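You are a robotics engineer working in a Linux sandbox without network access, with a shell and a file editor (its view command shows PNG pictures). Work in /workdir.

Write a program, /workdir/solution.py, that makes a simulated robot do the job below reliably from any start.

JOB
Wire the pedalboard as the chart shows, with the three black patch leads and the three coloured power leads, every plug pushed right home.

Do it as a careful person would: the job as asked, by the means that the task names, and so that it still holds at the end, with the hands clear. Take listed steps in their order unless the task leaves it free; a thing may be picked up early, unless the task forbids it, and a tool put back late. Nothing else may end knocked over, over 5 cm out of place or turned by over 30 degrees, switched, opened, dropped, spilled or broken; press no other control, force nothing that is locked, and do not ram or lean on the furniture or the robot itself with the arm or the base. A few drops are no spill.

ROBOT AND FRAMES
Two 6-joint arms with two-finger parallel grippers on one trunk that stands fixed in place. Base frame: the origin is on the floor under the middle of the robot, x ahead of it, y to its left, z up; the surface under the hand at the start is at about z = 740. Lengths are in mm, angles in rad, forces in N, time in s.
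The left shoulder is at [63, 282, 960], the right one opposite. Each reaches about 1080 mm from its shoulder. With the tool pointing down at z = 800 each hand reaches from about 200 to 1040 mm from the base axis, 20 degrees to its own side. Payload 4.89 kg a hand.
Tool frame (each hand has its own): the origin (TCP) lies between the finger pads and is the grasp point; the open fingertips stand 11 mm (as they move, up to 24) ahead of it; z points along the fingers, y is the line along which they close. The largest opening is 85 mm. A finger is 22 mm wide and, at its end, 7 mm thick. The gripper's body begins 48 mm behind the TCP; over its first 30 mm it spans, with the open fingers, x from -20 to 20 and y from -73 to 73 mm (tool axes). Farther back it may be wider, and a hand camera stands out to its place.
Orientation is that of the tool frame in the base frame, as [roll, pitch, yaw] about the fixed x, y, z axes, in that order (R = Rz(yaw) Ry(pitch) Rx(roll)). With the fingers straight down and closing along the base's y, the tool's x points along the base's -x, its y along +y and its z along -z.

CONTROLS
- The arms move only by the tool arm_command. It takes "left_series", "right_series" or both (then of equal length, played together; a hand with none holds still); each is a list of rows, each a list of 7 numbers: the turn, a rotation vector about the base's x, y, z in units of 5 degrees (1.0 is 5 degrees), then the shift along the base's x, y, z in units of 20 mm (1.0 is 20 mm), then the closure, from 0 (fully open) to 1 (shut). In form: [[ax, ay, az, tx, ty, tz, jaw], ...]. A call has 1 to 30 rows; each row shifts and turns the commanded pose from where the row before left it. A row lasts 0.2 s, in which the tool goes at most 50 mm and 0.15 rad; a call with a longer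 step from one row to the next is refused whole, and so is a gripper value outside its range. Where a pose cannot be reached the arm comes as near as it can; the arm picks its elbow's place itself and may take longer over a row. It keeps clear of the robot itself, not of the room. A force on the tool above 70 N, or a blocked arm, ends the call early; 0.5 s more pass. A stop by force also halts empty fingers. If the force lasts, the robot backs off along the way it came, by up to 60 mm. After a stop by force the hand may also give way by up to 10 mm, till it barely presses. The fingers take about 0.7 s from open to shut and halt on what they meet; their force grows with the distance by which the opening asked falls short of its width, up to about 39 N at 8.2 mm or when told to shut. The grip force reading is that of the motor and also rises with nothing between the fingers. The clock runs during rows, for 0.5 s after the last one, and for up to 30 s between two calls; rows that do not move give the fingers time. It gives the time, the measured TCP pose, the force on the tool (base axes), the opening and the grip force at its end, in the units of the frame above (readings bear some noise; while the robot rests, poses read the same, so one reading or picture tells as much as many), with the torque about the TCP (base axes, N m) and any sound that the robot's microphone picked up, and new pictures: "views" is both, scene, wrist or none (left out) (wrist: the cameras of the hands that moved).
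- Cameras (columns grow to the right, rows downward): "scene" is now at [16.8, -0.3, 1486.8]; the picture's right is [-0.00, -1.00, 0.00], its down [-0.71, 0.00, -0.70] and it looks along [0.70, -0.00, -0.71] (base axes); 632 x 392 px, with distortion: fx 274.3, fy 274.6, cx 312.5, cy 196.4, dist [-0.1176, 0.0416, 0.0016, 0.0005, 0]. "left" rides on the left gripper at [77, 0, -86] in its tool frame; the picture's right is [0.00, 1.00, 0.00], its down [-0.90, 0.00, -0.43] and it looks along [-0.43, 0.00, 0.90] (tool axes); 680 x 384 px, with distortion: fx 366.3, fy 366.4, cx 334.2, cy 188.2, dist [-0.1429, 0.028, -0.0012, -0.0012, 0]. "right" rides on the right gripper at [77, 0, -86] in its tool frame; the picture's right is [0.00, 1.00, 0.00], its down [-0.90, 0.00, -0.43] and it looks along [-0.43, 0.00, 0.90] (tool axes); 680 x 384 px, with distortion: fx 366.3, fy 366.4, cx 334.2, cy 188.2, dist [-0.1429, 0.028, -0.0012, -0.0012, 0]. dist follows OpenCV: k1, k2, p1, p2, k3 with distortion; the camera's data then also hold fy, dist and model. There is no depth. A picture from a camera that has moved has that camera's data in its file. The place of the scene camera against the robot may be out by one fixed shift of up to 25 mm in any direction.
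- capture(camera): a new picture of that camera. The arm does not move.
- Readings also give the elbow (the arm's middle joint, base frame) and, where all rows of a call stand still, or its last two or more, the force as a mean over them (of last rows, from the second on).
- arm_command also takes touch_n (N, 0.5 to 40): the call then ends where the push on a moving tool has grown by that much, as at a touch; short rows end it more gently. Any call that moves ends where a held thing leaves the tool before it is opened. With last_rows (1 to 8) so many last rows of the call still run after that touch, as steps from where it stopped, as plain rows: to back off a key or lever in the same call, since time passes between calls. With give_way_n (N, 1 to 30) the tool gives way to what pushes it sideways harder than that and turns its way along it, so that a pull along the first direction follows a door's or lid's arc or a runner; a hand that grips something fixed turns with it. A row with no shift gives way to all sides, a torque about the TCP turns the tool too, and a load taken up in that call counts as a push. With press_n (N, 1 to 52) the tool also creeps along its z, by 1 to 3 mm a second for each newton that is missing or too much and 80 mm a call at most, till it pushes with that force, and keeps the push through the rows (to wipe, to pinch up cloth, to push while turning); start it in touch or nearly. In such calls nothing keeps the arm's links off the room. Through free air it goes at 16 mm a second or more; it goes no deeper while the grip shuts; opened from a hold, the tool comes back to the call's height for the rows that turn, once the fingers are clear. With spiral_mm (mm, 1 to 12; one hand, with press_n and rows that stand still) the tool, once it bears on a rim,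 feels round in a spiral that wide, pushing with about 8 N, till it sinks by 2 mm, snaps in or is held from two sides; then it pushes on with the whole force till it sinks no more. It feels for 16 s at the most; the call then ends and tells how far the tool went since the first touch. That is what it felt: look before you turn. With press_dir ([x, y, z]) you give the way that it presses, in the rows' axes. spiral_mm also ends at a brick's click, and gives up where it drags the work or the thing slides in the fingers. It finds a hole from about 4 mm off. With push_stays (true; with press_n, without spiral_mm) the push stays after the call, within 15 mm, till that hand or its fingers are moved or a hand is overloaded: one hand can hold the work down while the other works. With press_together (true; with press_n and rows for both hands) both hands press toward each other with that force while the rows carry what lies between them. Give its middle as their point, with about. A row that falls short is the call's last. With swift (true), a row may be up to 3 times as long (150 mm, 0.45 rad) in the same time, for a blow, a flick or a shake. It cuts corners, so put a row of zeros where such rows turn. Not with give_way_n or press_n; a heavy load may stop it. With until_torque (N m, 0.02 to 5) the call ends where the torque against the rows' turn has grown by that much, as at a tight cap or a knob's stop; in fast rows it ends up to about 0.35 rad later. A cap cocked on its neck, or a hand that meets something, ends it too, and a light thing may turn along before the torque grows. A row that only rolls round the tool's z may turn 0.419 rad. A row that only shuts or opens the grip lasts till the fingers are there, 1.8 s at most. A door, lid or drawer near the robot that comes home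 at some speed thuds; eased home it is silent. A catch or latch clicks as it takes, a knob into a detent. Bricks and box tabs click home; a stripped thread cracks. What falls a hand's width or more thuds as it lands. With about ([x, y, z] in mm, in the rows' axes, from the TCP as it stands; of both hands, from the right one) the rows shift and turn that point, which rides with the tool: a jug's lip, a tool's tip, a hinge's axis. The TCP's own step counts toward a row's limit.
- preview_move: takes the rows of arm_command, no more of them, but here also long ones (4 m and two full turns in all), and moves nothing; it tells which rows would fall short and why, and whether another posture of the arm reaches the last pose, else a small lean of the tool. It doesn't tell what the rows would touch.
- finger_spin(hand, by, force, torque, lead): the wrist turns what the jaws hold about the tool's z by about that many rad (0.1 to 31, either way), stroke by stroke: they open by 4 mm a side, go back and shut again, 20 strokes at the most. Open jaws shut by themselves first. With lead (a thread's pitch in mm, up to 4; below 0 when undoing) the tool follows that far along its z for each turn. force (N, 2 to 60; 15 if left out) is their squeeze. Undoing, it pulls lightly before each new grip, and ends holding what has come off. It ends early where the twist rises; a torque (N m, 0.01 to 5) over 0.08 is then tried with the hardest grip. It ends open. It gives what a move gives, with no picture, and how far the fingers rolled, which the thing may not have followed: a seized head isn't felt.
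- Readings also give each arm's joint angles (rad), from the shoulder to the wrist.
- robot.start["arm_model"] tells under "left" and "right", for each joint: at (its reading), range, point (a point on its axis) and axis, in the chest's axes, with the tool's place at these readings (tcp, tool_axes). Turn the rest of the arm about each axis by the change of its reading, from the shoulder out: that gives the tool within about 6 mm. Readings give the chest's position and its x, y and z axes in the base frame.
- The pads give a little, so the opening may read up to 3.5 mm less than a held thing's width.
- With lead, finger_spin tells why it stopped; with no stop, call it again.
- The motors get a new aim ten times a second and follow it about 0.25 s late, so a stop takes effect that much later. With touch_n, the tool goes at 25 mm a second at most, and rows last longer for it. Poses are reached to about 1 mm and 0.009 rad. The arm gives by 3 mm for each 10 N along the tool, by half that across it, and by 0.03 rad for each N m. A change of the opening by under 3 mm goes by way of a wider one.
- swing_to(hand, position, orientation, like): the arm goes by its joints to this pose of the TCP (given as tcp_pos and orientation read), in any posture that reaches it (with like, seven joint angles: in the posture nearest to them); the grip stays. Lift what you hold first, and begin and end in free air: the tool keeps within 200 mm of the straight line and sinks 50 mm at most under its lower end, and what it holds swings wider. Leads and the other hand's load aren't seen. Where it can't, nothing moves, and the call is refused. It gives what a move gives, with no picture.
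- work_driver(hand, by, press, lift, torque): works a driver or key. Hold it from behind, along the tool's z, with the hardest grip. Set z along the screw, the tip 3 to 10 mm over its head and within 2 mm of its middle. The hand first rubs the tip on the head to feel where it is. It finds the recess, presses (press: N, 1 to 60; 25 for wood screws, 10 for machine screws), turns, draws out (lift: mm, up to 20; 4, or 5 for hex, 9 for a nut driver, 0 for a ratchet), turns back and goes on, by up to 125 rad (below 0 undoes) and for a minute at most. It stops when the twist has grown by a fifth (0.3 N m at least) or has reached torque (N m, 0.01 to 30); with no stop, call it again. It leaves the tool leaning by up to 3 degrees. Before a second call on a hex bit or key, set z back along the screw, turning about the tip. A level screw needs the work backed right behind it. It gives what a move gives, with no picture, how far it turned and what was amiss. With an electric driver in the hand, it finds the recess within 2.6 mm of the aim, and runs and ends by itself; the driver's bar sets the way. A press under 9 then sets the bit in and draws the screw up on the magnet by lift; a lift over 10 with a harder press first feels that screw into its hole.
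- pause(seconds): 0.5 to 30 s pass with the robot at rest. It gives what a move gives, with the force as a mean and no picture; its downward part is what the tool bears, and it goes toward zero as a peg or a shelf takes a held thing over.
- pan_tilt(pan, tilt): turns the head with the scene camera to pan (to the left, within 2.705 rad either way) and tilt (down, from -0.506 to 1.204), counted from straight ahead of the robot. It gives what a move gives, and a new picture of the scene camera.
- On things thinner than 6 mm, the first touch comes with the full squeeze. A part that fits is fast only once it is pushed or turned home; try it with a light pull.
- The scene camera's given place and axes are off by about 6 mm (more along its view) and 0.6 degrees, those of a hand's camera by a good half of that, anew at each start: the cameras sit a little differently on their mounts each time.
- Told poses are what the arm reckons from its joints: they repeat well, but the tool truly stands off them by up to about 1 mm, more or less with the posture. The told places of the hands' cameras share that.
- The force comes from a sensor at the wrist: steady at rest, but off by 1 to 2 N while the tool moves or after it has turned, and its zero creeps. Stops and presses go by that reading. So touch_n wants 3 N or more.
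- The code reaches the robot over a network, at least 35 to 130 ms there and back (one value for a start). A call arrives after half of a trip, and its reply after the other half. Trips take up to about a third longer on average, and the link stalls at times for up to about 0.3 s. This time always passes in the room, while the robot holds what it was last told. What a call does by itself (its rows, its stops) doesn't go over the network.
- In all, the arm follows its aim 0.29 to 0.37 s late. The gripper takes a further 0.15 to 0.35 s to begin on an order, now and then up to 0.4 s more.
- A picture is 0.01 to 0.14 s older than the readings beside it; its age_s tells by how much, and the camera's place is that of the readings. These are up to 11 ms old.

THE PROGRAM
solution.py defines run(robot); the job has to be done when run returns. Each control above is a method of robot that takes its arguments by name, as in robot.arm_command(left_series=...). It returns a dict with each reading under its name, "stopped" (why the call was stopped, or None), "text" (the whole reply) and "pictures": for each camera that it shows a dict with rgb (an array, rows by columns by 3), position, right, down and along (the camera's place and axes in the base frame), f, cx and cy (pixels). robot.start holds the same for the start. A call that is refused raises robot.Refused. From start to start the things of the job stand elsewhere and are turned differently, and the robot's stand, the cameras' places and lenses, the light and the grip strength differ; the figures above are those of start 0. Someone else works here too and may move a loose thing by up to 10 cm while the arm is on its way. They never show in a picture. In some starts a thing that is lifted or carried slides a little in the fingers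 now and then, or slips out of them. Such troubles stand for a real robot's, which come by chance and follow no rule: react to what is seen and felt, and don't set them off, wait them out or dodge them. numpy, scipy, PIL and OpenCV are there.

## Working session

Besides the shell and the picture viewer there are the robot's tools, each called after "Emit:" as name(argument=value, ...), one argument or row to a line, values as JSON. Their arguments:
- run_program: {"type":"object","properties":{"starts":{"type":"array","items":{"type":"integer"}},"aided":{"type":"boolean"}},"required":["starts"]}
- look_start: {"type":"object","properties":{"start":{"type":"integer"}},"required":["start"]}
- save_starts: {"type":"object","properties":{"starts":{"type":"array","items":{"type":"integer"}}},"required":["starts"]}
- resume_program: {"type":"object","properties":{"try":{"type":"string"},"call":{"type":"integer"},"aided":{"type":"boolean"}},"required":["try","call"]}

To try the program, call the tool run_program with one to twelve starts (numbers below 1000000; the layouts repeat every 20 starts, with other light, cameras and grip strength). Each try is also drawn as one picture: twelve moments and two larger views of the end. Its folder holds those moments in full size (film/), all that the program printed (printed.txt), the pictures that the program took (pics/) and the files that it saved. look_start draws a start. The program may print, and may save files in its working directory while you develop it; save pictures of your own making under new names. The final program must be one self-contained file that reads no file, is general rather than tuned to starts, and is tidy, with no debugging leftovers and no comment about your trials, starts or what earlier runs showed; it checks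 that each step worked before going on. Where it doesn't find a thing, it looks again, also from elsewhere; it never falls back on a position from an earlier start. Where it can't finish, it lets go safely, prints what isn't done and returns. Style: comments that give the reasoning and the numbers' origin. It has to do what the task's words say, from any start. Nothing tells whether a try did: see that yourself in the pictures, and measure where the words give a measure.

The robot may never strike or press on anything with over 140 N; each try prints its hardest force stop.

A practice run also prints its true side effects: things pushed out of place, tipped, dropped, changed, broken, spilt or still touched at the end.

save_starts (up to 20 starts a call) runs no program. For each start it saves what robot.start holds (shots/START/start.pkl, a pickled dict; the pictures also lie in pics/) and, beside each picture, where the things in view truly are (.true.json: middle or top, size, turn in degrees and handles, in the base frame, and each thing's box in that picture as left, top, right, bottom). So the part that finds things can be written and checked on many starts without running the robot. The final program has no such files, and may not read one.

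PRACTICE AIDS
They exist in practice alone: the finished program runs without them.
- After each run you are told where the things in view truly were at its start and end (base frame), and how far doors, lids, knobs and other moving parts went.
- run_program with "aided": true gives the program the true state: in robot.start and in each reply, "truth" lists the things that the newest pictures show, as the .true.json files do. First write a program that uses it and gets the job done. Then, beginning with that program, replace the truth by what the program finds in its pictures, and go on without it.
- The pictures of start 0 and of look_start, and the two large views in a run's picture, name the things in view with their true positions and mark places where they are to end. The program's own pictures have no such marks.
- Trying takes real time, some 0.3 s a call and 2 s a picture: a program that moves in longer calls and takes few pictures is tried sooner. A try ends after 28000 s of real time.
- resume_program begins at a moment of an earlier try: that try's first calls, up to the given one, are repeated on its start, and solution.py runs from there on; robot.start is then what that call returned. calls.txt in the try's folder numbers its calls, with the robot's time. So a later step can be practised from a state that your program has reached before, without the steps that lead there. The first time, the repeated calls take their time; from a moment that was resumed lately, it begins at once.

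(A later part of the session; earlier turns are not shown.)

```bash
cd /workdir && ls && ls runs | tail -20 && cat src/a_head.py src/b_geom.py
```

```text
__pycache__
dev
pics
runs
shots
solution.py
src
start0
v
002_start7
003_start1
004_start1
005_start1
006_start13
006_start3
006_start7
007_start12
007_start13
007_start16
007_start3
007_start7
007_start8
008_start12
008_start2
008_start4
008_start7
"""Wire the pedalboard: three black patch leads and three coloured power leads.

The board is found with the head camera. Each hand camera is then calibrated on the row of
sockets. Plug after plug is found on the table, gripped from above, led low over the table to
its socket and pushed in level. Lengths are in mm, angles in rad, forces in N.
"""
from dataclasses import dataclass

import cv2
import numpy as np
from scipy import ndimage
from scipy.optimize import least_squares, minimize
from scipy.spatial import cKDTree
from scipy.spatial.transform import Rotation

DEG = np.pi / 180
UP = np.array([0.0, 0.0, 1.0])
TABLE_Z = 740.0                 # from the brief; each hand refines it for itself

# The board's frame: origin on the table under the middle of the socket faces, x into the
# board, y to the left. Its measures were taken from hand-camera pictures, to about 0.2 mm.
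SOCKET_HEIGHT = 43.8
SOCKET_Y = {
    "FUZZ IN": 205, "FUZZ 9V": 175, "FUZZ OUT": 145,
    "CHORUS IN": 100, "CHORUS 9V": 70, "CHORUS OUT": 40,
    "ECHO IN": -5, "ECHO 9V": -35, "ECHO OUT": -65,
    "RETURN": -112, "POWER ECHO": -144, "POWER CHORUS": -174, "POWER FUZZ": -204,
}
PEDAL_Y = {"orange": 175, "blue": 70, "green": -35}
PEDAL_HALF_WIDTH, PEDAL_DEPTH, PEDAL_FOOT, PEDAL_TOP = 45, 112, 24, 66
BOARD_FRONT, BOARD_BACK, BOARD_HALF_WIDTH = -4, 124, 235

# OpenCV hue (0 to 180) of each colour's paint and plastic, and how far a colour cast moves it.
HUES = {"orange": (10, 10), "green": (60, 24), "blue": (105, 14)}


@dataclass(frozen=True)
class Kind:
    """A kind of lead. Its plugs are a metal pin, a body and a black sleeve, in that order."""
    colour: str
    cable: float                # length from sleeve to sleeve
    pin: float = 10.0
    body: float = 24.0
    radius: float = 5.0
    grip: float = 15.5          # behind the body's front: keeps the 22 mm fingers off the pedal


SLEEVE = 10.0
PATCH = Kind("black", 230, pin=30.0, body=34.0, radius=6.5, grip=19.0)
GREEN, BLUE, ORANGE = Kind("green", 274), Kind("blue", 394), Kind("orange", 514)

# The chart: "Black patch leads: OUT to the next IN, the last to RETURN. Power leads go by
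# colour." Each lead goes to its farther socket first, so that its other plug trails onto bare
# table; the short loops are laid before the long ones that pass over them.
WIRING = [
    (PATCH, "RETURN", "ECHO OUT"), (PATCH, "ECHO IN", "CHORUS OUT"),
    (PATCH, "CHORUS IN", "FUZZ OUT"), (GREEN, "ECHO 9V", "POWER ECHO"),
    (BLUE, "CHORUS 9V", "POWER CHORUS"), (ORANGE, "FUZZ 9V", "POWER FUZZ"),
]


# ---------------------------------------------------------------- geometry

def turn(vector):
    return Rotation.from_rotvec(vector).as_matrix()


def heading(yaw):
    return np.array([np.cos(yaw), np.sin(yaw), 0.0])


def wrapped(angle):
    return (angle + np.pi) % (2 * np.pi) - np.pi


def pose_of(position, yaw, lean=0.0, toward=None):
    """A tool pose as [x, y, z, yaw, tilt about x, tilt about y].

    The fingers point down and close across the heading yaw, with the camera behind them; lean
    then swings their tips to the heading toward (else yaw). yaw isn't wrapped, so that a move
    between two poses turns the wrist the way that is meant.
    """
    tilt = lean * np.cross(heading(yaw if toward is None else toward), UP)
    return np.array([*position, yaw, *tilt[:2]])


def axes_of(pose):
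    return turn([*pose[4:], 0.0]) @ turn(pose[3] * UP) @ np.diag([-1.0, 1.0, -1.0])


def shifted(pose, shift):
    return pose + np.r_[shift, 0.0, 0.0, 0.0]


def grid(*axes):
    return np.stack(np.meshgrid(*axes, indexing="ij"), -1)


def box(xs, ys, zs):
    return grid(xs, ys, zs).reshape(-1, 3).astype(float)


@dataclass
class Frame:
    """A level frame: an origin and the heading of its x axis."""
    origin: np.ndarray
    yaw: float

    def world(self, points):
        return np.asarray(points, float) @ turn(self.yaw * UP).T + self.origin

    def local(self, points):
        return (np.asarray(points, float) - self.origin) @ turn(self.yaw * UP)

    def moved(self, ahead, left, yaw=0.0):
        return Frame(self.world([ahead, left, 0.0]), self.yaw + yaw)


def socket_at(board, name):
    return board.world([0.0, SOCKET_Y[name], SOCKET_HEIGHT])


# ---------------------------------------------------------------- pictures

class View:
    """A picture with its camera.

    mount corrects the told camera by a shift and a turn in its own axes; fingers lists the
    corners of boxes round the hand's parts that are in the picture.
    """

    def __init__(self, picture, mount=np.zeros(6), fingers=()):
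        self.picture, self.fingers = picture, list(fingers)
        self.rgb = np.asarray(picture["rgb"])
        told = np.array([picture["right"], picture["down"], picture["along"]])
        self.position = picture["position"] + mount[:3] @ told
        self.axes = turn(mount[3:]) @ told

    def project(self, points):
        lens = self.picture
        k1, k2, p1, p2, k3 = lens["dist"]
        seen = (points - self.position) @ self.axes.T
        depth = np.maximum(seen[..., 2], 1.0)
        x, y = np.clip(seen[..., 0] / depth, -3, 3), np.clip(seen[..., 1] / depth, -3, 3)
        r2 = x * x + y * y
        radial = np.maximum(1 + r2 * (k1 + r2 * (k2 + r2 * k3)), 0.7)   # never folds back
        u = x * radial + 2 * p1 * x * y + p2 * (r2 + 2 * x * x)
        v = y * radial + p1 * (r2 + 2 * y * y) + 2 * p2 * x * y
        return np.stack([u * lens["f"] + lens["cx"], v * lens["fy"] + lens["cy"]], -1)

    def cast(self, pixels, point, normal):
        """Where the rays of these pixels meet the plane through point."""
        lens = self.picture
        matrix = np.array([[lens["f"], 0, lens["cx"]], [0, lens["fy"], lens["cy"]], [0, 0, 1]])
        flat = cv2.undistortPoints(np.array(pixels, float).reshape(-1, 1, 2), matrix,
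                                   np.array(lens["dist"], float)).reshape(-1, 2)
        rays = np.column_stack([flat, np.ones(len(flat))]) @ self.axes
        return self.position + rays * ((point - self.position) @ normal / (rays @ normal))[:, None]

    def sample(self, image, points):
        """image, laid out like the picture, read at a 2-D array of points; 0 outside it."""
        pixels = self.project(points).astype(np.float32)
        return cv2.remap(image.astype(np.float32), pixels, None, cv2.INTER_LINEAR)

    def unhidden(self, boxes):
        """1 in the pixels that show neither the fingers nor any of these boxes, else 0."""
        mask = np.ones(self.rgb.shape[:2], np.uint8)
        for corners in self.fingers + boxes:
            cv2.fillConvexPoly(mask, cv2.convexHull(self.project(corners).astype(np.int32)), 0)
        return mask


def ramp(value, zero, one):
    return np.clip((value - zero) / (one - zero), 0.0, 1.0)


def blurred(image, sigma):
    return cv2.GaussianBlur(np.asarray(image, np.float32), (0, 0), sigma)


def colour_maps(rgb):
    """How surely each pixel has each colour, from 0 to 1."""
    hue, saturation, _ = cv2.split(cv2.cvtColor(rgb.astype(np.float32), cv2.COLOR_RGB2HSV))
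    # Dark pixels have a hue by noise alone, so the chroma must be a fair part of the mean grey.
    vivid = ramp(saturation, 0.2, 0.4) * ramp(np.ptp(rgb, axis=2) / np.median(rgb), 0.1, 0.25)
    return {name: vivid * ramp(abs((hue / 2 - middle + 90) % 180 - 90), spread + 4, spread)
            for name, (middle, spread) in HUES.items()}


def balanced(rgb):
    """The picture without its colour cast: most of it shows grey things."""
    smooth = blurred(rgb, 0.7) + 1
    cast = np.median((smooth / smooth.mean(2, keepdims=True)).reshape(-1, 3), axis=0)
    return smooth / cast


def peak(scores):
    """The best inner cell of a map: its value, and its (row, column) refined by parabolas."""
    inner = scores[1:-1, 1:-1]
    row, column = np.add(np.unravel_index(np.argmax(inner), inner.shape), 1)
    best = scores[row, column]

    def vertex(before, after):
        return np.clip(0.5 * (before - after) / min(before + after - 2 * best, -1e-9), -1, 1)

    return best, np.array([row + vertex(scores[row - 1, column], scores[row + 1, column]),
                           column + vertex(scores[row, column - 1], scores[row, column + 1])])


def climb(score, steps):
    """Maximise score from zero on, with first steps of these sizes. Gives (argument, value)."""
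    steps = np.asarray(steps, float)
    simplex = np.vstack([np.zeros(len(steps)), np.eye(len(steps))])
    result = minimize(lambda x: -score(x * steps), simplex[0], method="Nelder-Mead",
                      options={"initial_simplex": simplex, "xatol": 0.02, "fatol": 1e-4})
    return result.x * steps, -result.fun
```

```bash
cd /workdir && cat src/c_board.py src/d_table.py
```

```text
# ---------------------------------------------------------------- finding the board

def pedal_points():
    """Points on one pedal's top and face, and points just outside its outline."""
    across = np.linspace(3 - PEDAL_HALF_WIDTH, PEDAL_HALF_WIDTH - 3, 11)
    along = np.linspace(3, PEDAL_DEPTH - 3, 12)
    beside = [-PEDAL_HALF_WIDTH - 20, PEDAL_HALF_WIDTH + 20]
    on = [grid(along, across, [PEDAL_TOP]), grid([0], across, [PEDAL_FOOT + 4, PEDAL_FOOT + 10])]
    off = [grid([0], across, [PEDAL_FOOT - 6, PEDAL_FOOT - 14]), grid(along, beside, [PEDAL_TOP]),
           grid([PEDAL_DEPTH + 8], across, [PEDAL_TOP])]
    return [np.vstack([part.reshape(-1, 3) for part in parts]) for parts in (on, off)]


def find_board(view):
    """The board's frame from its three coloured pedals, as good as the camera's place, or None."""
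    maps = colour_maps(balanced(view.rgb))
    blobs = {}
    for colour, sure in maps.items():
        mask = cv2.morphologyEx((sure > 0.5).astype(np.uint8), cv2.MORPH_CLOSE, np.ones((3, 3)))
        mask = cv2.morphologyEx(mask, cv2.MORPH_OPEN, np.ones((4, 4)))     # drops the leads
        _, _, stats, middles = cv2.connectedComponentsWithStats(mask)
        largest = 1 + np.argsort(-stats[1:, cv2.CC_STAT_AREA])[:5]
        if not len(largest):
            return None
        blobs[colour] = view.cast(middles[largest], (TABLE_Z + PEDAL_TOP) * UP, UP)
    maps = {colour: blurred(sure, 1.0) for colour, sure in maps.items()}
    on, off = pedal_points()

    def fit(board):
        shares = []
        for colour, y in PEDAL_Y.items():
            seen = view.sample(maps[colour], board.moved(0, y).world(np.vstack([on, off]))[None])[0]
            shares.append(seen[:len(on)].mean() - seen[len(on):].mean())
        return np.mean(shares) + min(shares)

    found = []
    for orange in blobs["orange"]:
        for green in blobs["green"]:
            row = orange - green
            if abs(np.linalg.norm(row) - (PEDAL_Y["orange"] - PEDAL_Y["green"])) < 50:
                middle = Frame((orange + green) / 2 - PEDAL_TOP * UP, np.arctan2(-row[0], row[1]))
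                guess = middle.moved(-PEDAL_DEPTH / 3, -PEDAL_Y["blue"])
                change, score = climb(lambda x: fit(guess.moved(*x)), [15, 10, 4 * DEG])
                found.append((score, guess.moved(*change)))
    # The chart shows the same three colours, but stands behind the board.
    good = [board for score, board in found if score > max(0.8, 0.85 * max(s for s, _ in found))]
    DBG('board', [(round(s, 2), b.origin.round()) for s, b in found if s>.5])
    return min(good, key=lambda board: board.origin[0], default=None)


FACE_STEP = 0.25        # mm a cell, where a socket face is looked at square on
# How far a hand camera's place and axes, and the table, may be from what the brief tells.
MOUNT_AND_TABLE_SPREAD = np.array([4, 4, 7, 0.4 * DEG, 0.4 * DEG, 0.4 * DEG, 5])


def socket_pattern(name):
    """The brightness round a socket's hole, out to the 6 mm that its nut surely covers."""
    side = np.arange(-6, 6.01, FACE_STEP)
    radius = np.hypot(side[None], side[:, None])
    if name.endswith("9V"):
        bright = (radius > 3) & (radius < 4)        # a bright rim in a black nut
    else:
        bright = radius > (3.1 if name.startswith("POWER") else 3.5)
    return blurred(bright, 0.45 / FACE_STEP), (radius < 6).astype(np.float32)


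def find_socket(view, board, name, within):
    """The middle of a socket's hole, in the plane of the faces, or None."""
    side = np.arange(-6 - within, 6.01 + within, FACE_STEP)
    points = board.world(grid([0.0], SOCKET_Y[name] + side, SOCKET_HEIGHT + side)[0])
    pattern, mask = socket_pattern(name)
    face = view.sample(view.rgb.mean(2), points)
    scores = cv2.matchTemplate(face, pattern, cv2.TM_CCOEFF_NORMED, mask=mask)
    best, cell = peak(np.where(abs(scores) <= 1, scores, 0))
    dy, dz = cell * FACE_STEP - within
    middle = board.world([0.0, SOCKET_Y[name] + dy, SOCKET_HEIGHT + dz])
    pixel = view.project(middle)
    whole = (pixel > 10).all() and (pixel < np.array(view.rgb.shape[1::-1]) - 10).all()
    return middle if best > 0.8 and whole else None      # free sockets match at 0.85 to 0.99


def fit_sockets(pictures, board, mount, free_mount):
    """Fit the board's frame, and the camera's mount if free_mount, to the sockets in pictures.

    Gives (board, mount), or None where too few sockets agree.
    """
    for within in (12, 3):          # under half the sockets' pitch, then only the near matches
        sightings = []
        for index, picture in enumerate(pictures):
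            view = View(picture, mount)
            for name in SOCKET_Y:
                middle = find_socket(view, board, name, within)
                if middle is not None:
                    sightings.append((index, name, view.project(middle)))
        if len(sightings) < 2 * len(pictures):
            return None

        def changed(x):
            frame = board.moved(*x[:3])
            if free_mount:
                return Frame(frame.origin + x[3] * UP, frame.yaw), mount + x[4:]
            return frame, mount

        def misses(x):
            frame, camera = changed(x)
            views = [View(picture, camera) for picture in pictures]
            doubts = np.r_[camera, frame.origin[2] - TABLE_Z] / MOUNT_AND_TABLE_SPREAD
            return np.concatenate([views[index].project(socket_at(frame, name)) - pixel
                                   for index, name, pixel in sightings] + [0.3 * doubts])

        result = least_squares(misses, np.zeros(10 if free_mount else 3), loss="soft_l1",
                               f_scale=0.5, x_scale="jac")
        board, mount = changed(result.x)
    agree = np.linalg.norm(result.fun[:2 * len(sightings)].reshape(-1, 2), axis=1) < 1.5
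    DBG('sockets', len(agree), agree.mean().round(2), result.fun.std().round(2), board.origin.round(2), round(board.yaw / DEG, 2), mount[:3].round(2), (mount[3:] / DEG).round(2))
    return (board, mount) if agree.mean() > 0.7 else None


# ---------------------------------------------------------------- finding the leads

MAP_HEIGHT = 5.0        # maps are drawn at about the height of a lying plug's axis
TRACE_STEP = 4.0


@dataclass
class Plug:
    """A plug on the table. Its frame is at the body's front end, with x along the pin."""
    kind: Kind
    frame: Frame
    score: float

    def tail(self):
        return self.frame.world([-self.kind.body - SLEEVE, 0.0, 0.0])


def plug_parts(kind):
    """Points on and beside a plug's parts; of the body, those that a cable wouldn't cover."""
    def area(start, end, inner, outer):
        half = box(np.arange(start + 0.5, end), np.arange(inner + 0.5, outer), [0])
        return np.vstack([half, half * [1, -1, 1]])

    rear, radius = -kind.body, kind.radius
    beside_body = [area(rear, 0, radius, radius + 3), area(0, 3, 3.5, radius),
                   area(rear - 3, rear, 0, radius)]
    return {"body": area(rear, 0, 2, radius), "pin": area(2, kind.pin - 1, 0, 2),
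            "sleeve": area(rear - SLEEVE + 1, rear, 0, 2), "beside body": np.vstack(beside_body),
            "beside pin": area(2, kind.pin - 1, 4, 6)}


class TableMap:
    """What lies on the table within an area, at 1 mm a cell, from views of one hand camera.

    Each cell's colour is taken as a ratio to the bare table round it, so that neither the light
    nor the camera's colour cast matters.
    """

    def __init__(self, views, corners, table_z, hiding):
        self.origin = np.r_[np.floor(corners.min(0)[:2]), table_z + MAP_HEIGHT]
        far = corners.max(0)
        self.points = grid(np.arange(self.origin[0], far[0]), np.arange(self.origin[1], far[1]),
                           self.origin[2:])[:, :, 0]
        total, weights = np.zeros(self.points.shape), np.zeros(self.points.shape[:2])
        self.pale = np.zeros(weights.shape, bool)
        for view in views:
            shown = view.sample(view.unhidden(hiding), self.points) > 0.999
            if shown[::4, ::4].any():
                rgb = view.sample(view.rgb, self.points) + 1
                nearness = 100 / np.linalg.norm(self.points - view.position, axis=2)
                margin = cv2.distanceTransform(shown.astype(np.uint8), cv2.DIST_L2, 3)
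                weight = nearness ** 12 * ramp(margin, 0, 20) ** 3
                total += weight[..., None] * rgb / self.ground(rgb, shown)
                weights += weight
                red = blurred(rgb[..., 0], 2)       # the table's own sheen stays under 1.3
                self.pale |= shown & (red > 1.35 * np.median(red[shown]))
        self.seen = weights > 0
        self.ratio = np.ones(self.points.shape, np.float32)
        self.ratio[self.seen] = total[self.seen] / weights[self.seen, None]
        self.ratio = blurred(self.ratio, 0.6)
        # Blur smears colour wide; half of the strongest chroma nearby marks the true outline.
        chroma = np.ptp(self.ratio, axis=2)
        self.cables = {}
        for colour, sure in colour_maps(self.ratio).items():
            strongest = ndimage.maximum_filter(blurred(sure * chroma, 0.8), 11)
            self.cables[colour] = ramp(sure * chroma / np.maximum(strongest, 0.2), 0.2, 0.8)
        self.brightness = self.ratio.mean(2)
        coloured = np.max(list(self.cables.values()), axis=0)
        self.cables["black"] = ramp(self.ratio.max(2), 0.72, 0.45)
        self.metal = ramp(self.ratio.min(2), 0.9, 1.25) * (1 - coloured)
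        bright = ramp(self.brightness, 1.15, 1.35)
        self.taken = np.max([coloured, self.cables["black"], bright], axis=0)

    @staticmethod
    def ground(rgb, shown):
        """The median colour over 76 mm, which is the table's wherever only leads lie."""
        small, known = np.minimum(rgb[::4, ::4], 255).astype(np.uint8), shown[::4, ::4]
        spread = blurred(small * known[..., None], 10) / (blurred(known, 10)[..., None] + 1e-9)
        small[~known] = spread[~known]
        return cv2.resize(blurred(cv2.medianBlur(small, 19), 1), shown.shape[::-1]) + 0.5

    def at(self, layer, points):
        cells = np.moveaxis((points - self.origin)[..., :2], -1, 0)
        return ndimage.map_coordinates(layer, cells, output=float, order=1)

    def cards(self):
        """Points on pale things too large to be plugs: the standing charts."""
        labels, _ = ndimage.label(ndimage.binary_opening(self.pale, iterations=2))
        large = (np.bincount(labels.ravel()) > 2000)[labels] & (labels > 0)
        return self.points[::6, ::6][large[::6, ::6]]

    def crowding(self, frame, radius):
        """The area (mm2) of other things where the fingers would come down beside frame."""
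        along, aside = np.arange(-12, 12.1), np.arange(2.5, 18)
        weight = np.where(aside < 11, 1.0, 0.15)    # a finger's thicker back starts 4 mm up
        unsure = np.maximum(self.taken, ~self.seen)
        return sum((ramp(self.at(unsure, frame.world(grid(along, side * (radius + aside), [0]))),
                         0.4, 0.9)[..., 0] * weight).sum() for side in (1, -1))

    def wall(self, board):
        """Points along the foot of a wall to the left of the board; none where there is none.

        It shows as the one shadow line that runs straight through the whole map.
        """
        shade = blurred(self.brightness, 2)
        best, foot = 0.1, np.zeros((0, 3))
        for yaw in np.arange(-24, 24.1, 0.75) * DEG:
            lines = board.moved(0, 0, yaw).world(
                grid(np.arange(-400, 500, 10), np.arange(380, 850, 2), [0])[:, :, 0])
            inside = lines - 25 * heading(board.yaw + yaw + np.pi / 2)
            darker = np.clip(self.at(shade, inside) - self.at(shade, lines), 0, 0.3)
            darker *= self.at(self.seen.astype(float), lines) > 0.99
            strength = np.sort(darker, axis=0)[-35]     # what holds over 350 mm: no lead does
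            if strength.max() > best:
                best, foot = strength.max(), lines[:, strength.argmax()]
        return foot

    def plugs(self, kind):
        """The plugs of this kind that lie on the table, surest first."""
        body = self.metal if kind is PATCH else self.cables[kind.colour]
        parts = plug_parts(kind)

        def signs(frame):
            def mean(layer, part):
                return self.at(layer, frame.world(parts[part])).mean()

            pin = mean(self.brightness, "pin") - mean(self.brightness, "beside pin")
            return np.array([mean(body, "body") - mean(body, "beside body"),
                             mean(self.cables["black"], "sleeve"), np.tanh(2 * pin)])

        def score(frame):
            return signs(frame) @ [1.0, 0.15, 0.15]

        # Only a plug's body is thick enough to keep its colour through this blur.
        thick = blurred(body, kind.radius / 2)
        spots = (thick > 0.6) & (thick == ndimage.maximum_filter(thick, 9))
        found = []
        for spot in self.points[spots][np.argsort(-thick[spots])][:40]:
            yaw = max(np.arange(0, 180, 15) * DEG,
                      key=lambda yaw: signs(Frame(spot, yaw).moved(kind.body / 2, 0))[0])
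            for way in (yaw, yaw - np.pi):
                guess = max((Frame(spot, way + swing * DEG).moved(ahead, 0) for swing in (-10, 0, 10)
                             for ahead in np.arange(4, kind.body, 4)), key=score)
                if score(guess) < 0.4:
                    continue
                change, best = climb(lambda x: score(guess.moved(*x)), [2, 1, 5 * DEG])
                frame = guess.moved(*change)
                DBG2(kind.colour, frame.origin, round(frame.yaw / DEG), signs(frame).round(2).tolist())
                if (signs(frame) > [0.35, 0.3, 0.15]).all() and best > 0.65:
                    found.append(Plug(kind, frame, best))
        plugs = []
        for plug in sorted(found, key=lambda plug: -plug.score):
            middle = plug.frame.world([-kind.body / 2, 0, 0])
            offsets = [other.frame.local(middle) + [kind.body / 2, 0, 0] for other in plugs]
            if all(abs(x) > 0.8 * kind.body or abs(y) > 1.3 * kind.radius for x, y, _ in offsets):
                plugs.append(plug)
        return plugs

    def trace(self, start, yaw, colour, length):
        """The smooth line of that length that best follows a cable from start on (beam search).

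        Bends cost, so the line goes straight through crossings and short hidden stretches.
        """
        layer = blurred(self.cables[colour], 1.2)
        bends = np.array([-0.5, -0.32, -0.18, -0.07, 0.0, 0.07, 0.18, 0.32, 0.5])
        lines, yaws, scores = start[None, None], np.array([yaw]), np.zeros(1)
        for _ in range(round(length / TRACE_STEP)):
            parent = np.repeat(np.arange(len(yaws)), len(bends))
            bend = np.tile(bends, len(yaws))
            yaws = yaws[parent] + bend
            ends = lines[parent, -1] + TRACE_STEP * np.c_[np.cos(yaws), np.sin(yaws), 0 * yaws]
            scores = scores[parent] + self.at(layer, ends) - 3 * bend ** 2
            if lines.shape[1] > 3:          # no stretch of cable counts twice
                gaps = np.linalg.norm(lines[parent, :-3] - ends[:, None], axis=2)
                scores -= 0.7 * (gaps.min(1) < 3)
            order = np.argsort(-scores)
            states = np.c_[ends[:, :2] / 1.5, yaws / 0.15].round()[order]
            keep = order[np.sort(np.unique(states, axis=0, return_index=True)[1])[:300]]
            lines = np.concatenate([lines[parent[keep]], ends[keep, None]], axis=1)
            yaws, scores = yaws[keep], scores[keep]
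        return lines[0]
```

```bash
cd /workdir && cat src/e_hand.py src/z_run.py dev/debug.py dev/mk.sh dev/lib.py dev/sheet.py
```

```text
# ---------------------------------------------------------------- the hands

FULL_OPENING = 85.0
FINGERTIP = 24.0                # ahead of the TCP, with the fingers nearly shut
CAMERA_AT, CAMERA_ALONG = np.array([77.0, 0.0, -86.0]), np.array([-0.43, 0.0, 0.903])
ROW_TIME, MOST_ROWS, ROW_TURN = 0.2, 30, 0.13


class Hand:
    """One arm, with what it has learnt about its own camera and about the board's place."""

    def __init__(self, robot, side):
        self.robot, self.side = robot, side
        self.outward = 1 if side == "left" else -1
        self.mount = np.zeros(6)
        self.board = None
        model = robot.start["arm_model"][side]
        joints, across = np.array(model["point"]), np.array(model["axis"][1])
        self.shoulder = joints[0] + robot.start["chest position"]
        self.arm_length = sum(np.linalg.norm(np.cross(joints[k + 1] - joints[k], across))
                              for k in (2, 3))
        self.wrist_links = np.linalg.norm(np.diff([*joints[4:], model["tcp"]], axis=0), axis=1)
        self.most_roll = model["range"][6][1] - 0.06
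        self.read(robot.start)
        self.opening = self.width
        self.aim = self.measured_pose(0.0)

    def read(self, reply):
        def own(name):
            return np.array(reply[f"{self.side}_{name}"])

        self.position, self.force, self.width = own("tcp_pos"), own("wrist_force"), own("width")
        self.axes = Rotation.from_euler("xyz", own("orientation")).as_matrix()
        self.heard = str(reply.get("heard", ""))
        self.picture = (reply.get("pictures") or {}).get(self.side)

    def measured_pose(self, near_yaw):
        fingers = self.axes[:, 2]
        pose = pose_of(self.position, 0.0, np.arccos(min(1.0, -fingers[2])),
                       np.arctan2(fingers[1], fingers[0]))
        level = turn([*pose[4:], 0.0]).T @ self.axes
        pose[3] = near_yaw + wrapped(np.arctan2(-level[1, 0], -level[0, 0]) - near_yaw)
        return pose

    def wrist(self, pose):
        """Where the forearm ends for this pose, and the heading of the arm's upright plane."""
        aside, ahead, down = self.wrist_links
        fingers = axes_of(pose)[:, 2]
        last = pose[:3] - down * fingers
        out = (last - self.shoulder)[:2]
        skew = np.arcsin(min(1.0, aside / np.linalg.norm(out)))
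        azimuth = np.arctan2(out[1], out[0]) + self.outward * skew
        across = heading(azimuth + np.pi / 2)
        link = np.cross(fingers, across)
        return last - ahead * link / np.linalg.norm(link) + self.outward * aside * across, azimuth

    def reaches(self, pose):
        wrist, azimuth = self.wrist(pose)
        return (np.linalg.norm(wrist - self.shoulder) < self.arm_length - 20
                and abs(pose[3] - azimuth) < self.most_roll)

    def play(self, poses, **options):
        """One call, a row for each pose. Tells whether it ran to its end."""
        rows = []
        for before, after in zip([self.aim, *poses], poses):
            rotation = Rotation.from_matrix(axes_of(after) @ axes_of(before).T).as_rotvec()
            closure = np.clip(1 - self.opening / FULL_OPENING, 0, 1)
            row = np.r_[rotation / (5 * DEG), (after - before)[:3] / 20, closure]
            rows.append(row.round(6).tolist())
        reply = self.robot.arm_command(**{f"{self.side}_series": rows}, **options)
        self.read(reply)
        # Rows count from the commanded pose, which a stop or a press leaves where the tool is.
        if reply["stopped"] or "press_n" in options:
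            nearest = min([self.aim, *poses], key=lambda pose: np.linalg.norm(
                np.r_[pose[:3] - self.position, 100 * (axes_of(pose) - self.axes).ravel()]))
            self.aim = self.measured_pose(nearest[3])
        else:
            self.aim = poses[-1]
        return not reply["stopped"]

    def move(self, *targets, speed=200.0, touch=None, look=False):
        """Go through these poses in straight lines, at one speed (mm/s) or one for each line.

        Tells whether nothing stopped the tool.
        """
        poses = [self.aim]
        for target, pace in zip(targets, np.broadcast_to(speed, len(targets))):
            step = target - poses[-1]
            count = max(np.linalg.norm(step[:3]) / (pace * ROW_TIME),
                        np.linalg.norm(step[3:]) / ROW_TURN, 1)
            poses.extend(np.linspace(poses[-1], target, int(np.ceil(count)) + 1)[1:])
        poses = poses[1:] + poses[-1:] * look       # the arm lags: a still row before a picture
        options = {"touch_n": touch} if touch else {}
        for first in range(0, len(poses), MOST_ROWS):
            if look and first + MOST_ROWS >= len(poses):
                options["views"] = "wrist"
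            if not self.play(poses[first:first + MOST_ROWS], **options):
                return False
        return True

    def grip(self, opening):
        self.opening = opening
        self.play([self.aim])

    def look(self, *targets, speed=200.0):
        """The hand camera's view, from the last of these poses or from where it is."""
        self.picture = None
        if targets:
            self.move(*targets, speed=speed, look=True)
        if self.picture is None:
            self.picture = self.robot.capture(camera=self.side)["pictures"][self.side]
        SAVE(self)
        fingers = [part @ self.axes.T + self.position for part in finger_boxes(self.width)]
        return View(self.picture, self.mount, fingers)


def finger_boxes(width):
    """Boxes in the tool frame round each finger and its links, with 2 mm to spare."""
    tip = FINGERTIP - 13 * (width / FULL_OPENING) ** 2       # the tips draw back as they open
    inner = width / 2 - 2
    parts = [box([-13, 13], [inner, inner + 13], [tip - 30, tip + 2]),
             box([-16, 16], [inner, inner + 30], [tip - 60, tip - 27]),
             box([-21, 21], [inner, inner + 50], [tip - 70, tip - 40])]
    return parts + [part * [1, -1, 1] for part in parts]


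def viewing_pose(target, distance, yaw, lean):
    """The tool pose that has target in the middle of the hand camera's picture."""
    pose = pose_of(target, yaw, lean)
    return shifted(pose, -axes_of(pose) @ (CAMERA_AT + distance * CAMERA_ALONG))


def run(robot):
    job = Wiring(robot)
    for kind, first, second in WIRING:
        job.use("left" if kind is PATCH else "right")
        for socket, anchor in ((first, None), (second, first)):
            DBG('=====', socket)
            for again in range(4):
                try:
                    if job.take_second(kind, anchor, again) if anchor else job.take_first(kind, again):
                        job.plug_in(kind, socket, anchor)
                        break
                except Setback as setback:
                    print(socket, setback)
                    job.let_go()
            else:
                return
    job.survey([(-100, 0)])
    job.park()


import pickle as _pickle, time as _time
_N=[0,0,None]
np.set_printoptions(precision=1,suppress=True,linewidth=200,legacy='1.25')
_LOG=open('log.txt','w'); _print=print
def print(*a,**k):
    _print(*a); _log(*a)
def _log(*a,**k): _print(*a,file=_LOG,flush=True)
def DBG(*a): _log('   #',*a)
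def DBG2(*a): pass
def SAVE(hand):
    _N[0]+=1
    b=hand.board
    _pickle.dump(dict(picture=hand.picture,mount=hand.mount,side=hand.side,position=hand.position,axes=hand.axes,width=hand.width,
        board=None if b is None else (b.origin,b.yaw),truth=_N[2],call=_N[1]),open(f'view{_N[0]:03d}.pkl','wb'))
    _log(f'   # view {_N[0]}')
class _Spy:
    def __init__(s,r): s.r=r; s.start=r.start; s.Refused=r.Refused; s.t0=_time.time()
    def __getattr__(s,name):
        f=getattr(s.r,name)
        def call(**k):
            t=_time.time(); l=f(**k); _N[1]+=1
            if l.get('truth'): _N[2]=l['truth']
            h='left' if 'left_series' in k or k.get('camera')=='left' else 'right'
            opts={a:(np.round(b,2).tolist() if a=='press_dir' else b) for a,b in k.items() if 'series' not in a and a!='views'}
            _log(f"> {_N[1]} t={l.get('t')} r={_time.time()-s.t0:.0f} {name[:3]} {h[0]} n={len(k.get(h+'_series',[]))} {opts or ''} p={l.get(h+'_tcp_pos')} F={l.get(h+'_wrist_force')} w={l.get(h+'_width')} g={l.get(h+'_grip_force')}",(l.get('stopped') or '')[:90],
               {a:b for a,b in l.items() if a not in _BASE and 'allow' not in a and 'stopped' not in a and 'mean force' not in a} or '',flush=True)
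            return l
        return call
_BASE={'truth','stopped','text','t','pictures','chest position','chest axes','head pan, tilt'}|{h+'_'+k for h in('left','right') for k in ('tcp_pos','orientation','wrist_force','torque','width','grip_force','joint angles','elbow')}
def TRUE(name,near,r=40):
    DBG('true',[(t['centre'],t.get('yaw',-90)+90,t.get('tilt')) for t in _N[2] or [] if name in t['name'] and np.linalg.norm(np.array(t['centre'])-near)<r])
_run=run
def run(robot): _run(_Spy(robot))
#!/bin/bash
# mk.sh [main file]: debug build
cd /workdir; cat src/[a-y]_*.py ${1:-src/z_run.py} dev/debug.py > solution.py; python3 -m py_compile solution.py; date
import glob,json,pickle,os,sys
_s=''.join(open(f).read() for f in sorted(glob.glob('/workdir/src/[a-y]_*.py')))
def DBG(*a): print(*a)
def SAVE(*a): pass
def DBG2(*a): pass
open('/tmp/_lib.py','w').write(_s)
exec(compile(_s,'/tmp/_lib.py','exec'))
np.set_printoptions(precision=2,suppress=True,linewidth=160)
def load(f):
    d=json.load(open(f[:-4]+'.json')); d={k:(np.array(v) if isinstance(v,list) else v) for k,v in d.items()}
    d['rgb']=cv2.imread(f)[...,::-1].copy(); return d
def tile(ims,cols,out):
    H=max(i.shape[0] for i in ims);W=max(i.shape[1] for i in ims)
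    ims=[cv2.copyMakeBorder(np.clip(i,0,255).astype(np.uint8),0,H-i.shape[0]+2,0,W-i.shape[1]+2,0) for i in ims]
    while len(ims)%cols: ims.append(np.zeros_like(ims[0]))
    cv2.imwrite(out,np.vstack([np.hstack(ims[i:i+cols]) for i in range(0,len(ims),cols)])[...,::-1])
def lv(f):
    d=pickle.load(open(f,'rb')); v=View(d['picture'],d['mount']); v.d=d
    v.board=Frame(*d['board']) if d['board'] else None
    if 'finger_boxes' in globals(): v.fingers=[b@d['axes'].T+d['position'] for b in finger_boxes(float(d['width']))]
    return v
def show(m,plugs=(),lines=(),sc=1.):
    im=(m.ratio*110*(.5+.5*m.seen[...,None])).clip(0,255).astype(np.uint8)
    im=cv2.resize(im,None,fx=sc,fy=sc,interpolation=cv2.INTER_AREA if sc<1 else cv2.INTER_CUBIC)
    px=lambda P:((((P-m.origin)[...,1::-1]+.5)*sc-.5)*16).round().astype(np.int32)
    for p in plugs:
        k=p.kind; r=k.radius+1
        cv2.polylines(im,[px(p.frame.world([[k.pin,0,0],[0,r,0],[-k.body,r,0],[-k.body,-r,0],[0,-r,0]]))],True,(255,0,255),1,cv2.LINE_AA,4)
    for l in lines: cv2.polylines(im,[px(l)],False,(255,255,0),1,cv2.LINE_AA,4)
    return im[::-1,::-1].copy()
import sys,cv2,numpy as np,glob,os
# usage: sheet.py out cols scale files...
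out,cols,sc=sys.argv[1],int(sys.argv[2]),float(sys.argv[3])
ims=[]
for f in sys.argv[4:]:
    im=cv2.imread(f)
    if f.endswith('_left.png') or f.endswith('_right.png'): im=im[::-1,::-1].copy()
    im=cv2.resize(im,None,fx=sc,fy=sc,interpolation=cv2.INTER_CUBIC if sc>=1 else cv2.INTER_AREA)
    cv2.putText(im,os.path.basename(f)[:-4],(5,16),0,.5,(0,255,255),1)
    ims.append(im)
H=max(i.shape[0] for i in ims);W=max(i.shape[1] for i in ims)
ims=[cv2.copyMakeBorder(i,0,H-i.shape[0],0,W-i.shape[1],0) for i in ims]
while len(ims)%cols: ims.append(np.zeros_like(ims[0]))
cv2.imwrite(out,np.vstack([np.hstack(ims[i:i+cols]) for i in range(0,len(ims),cols)]))
```

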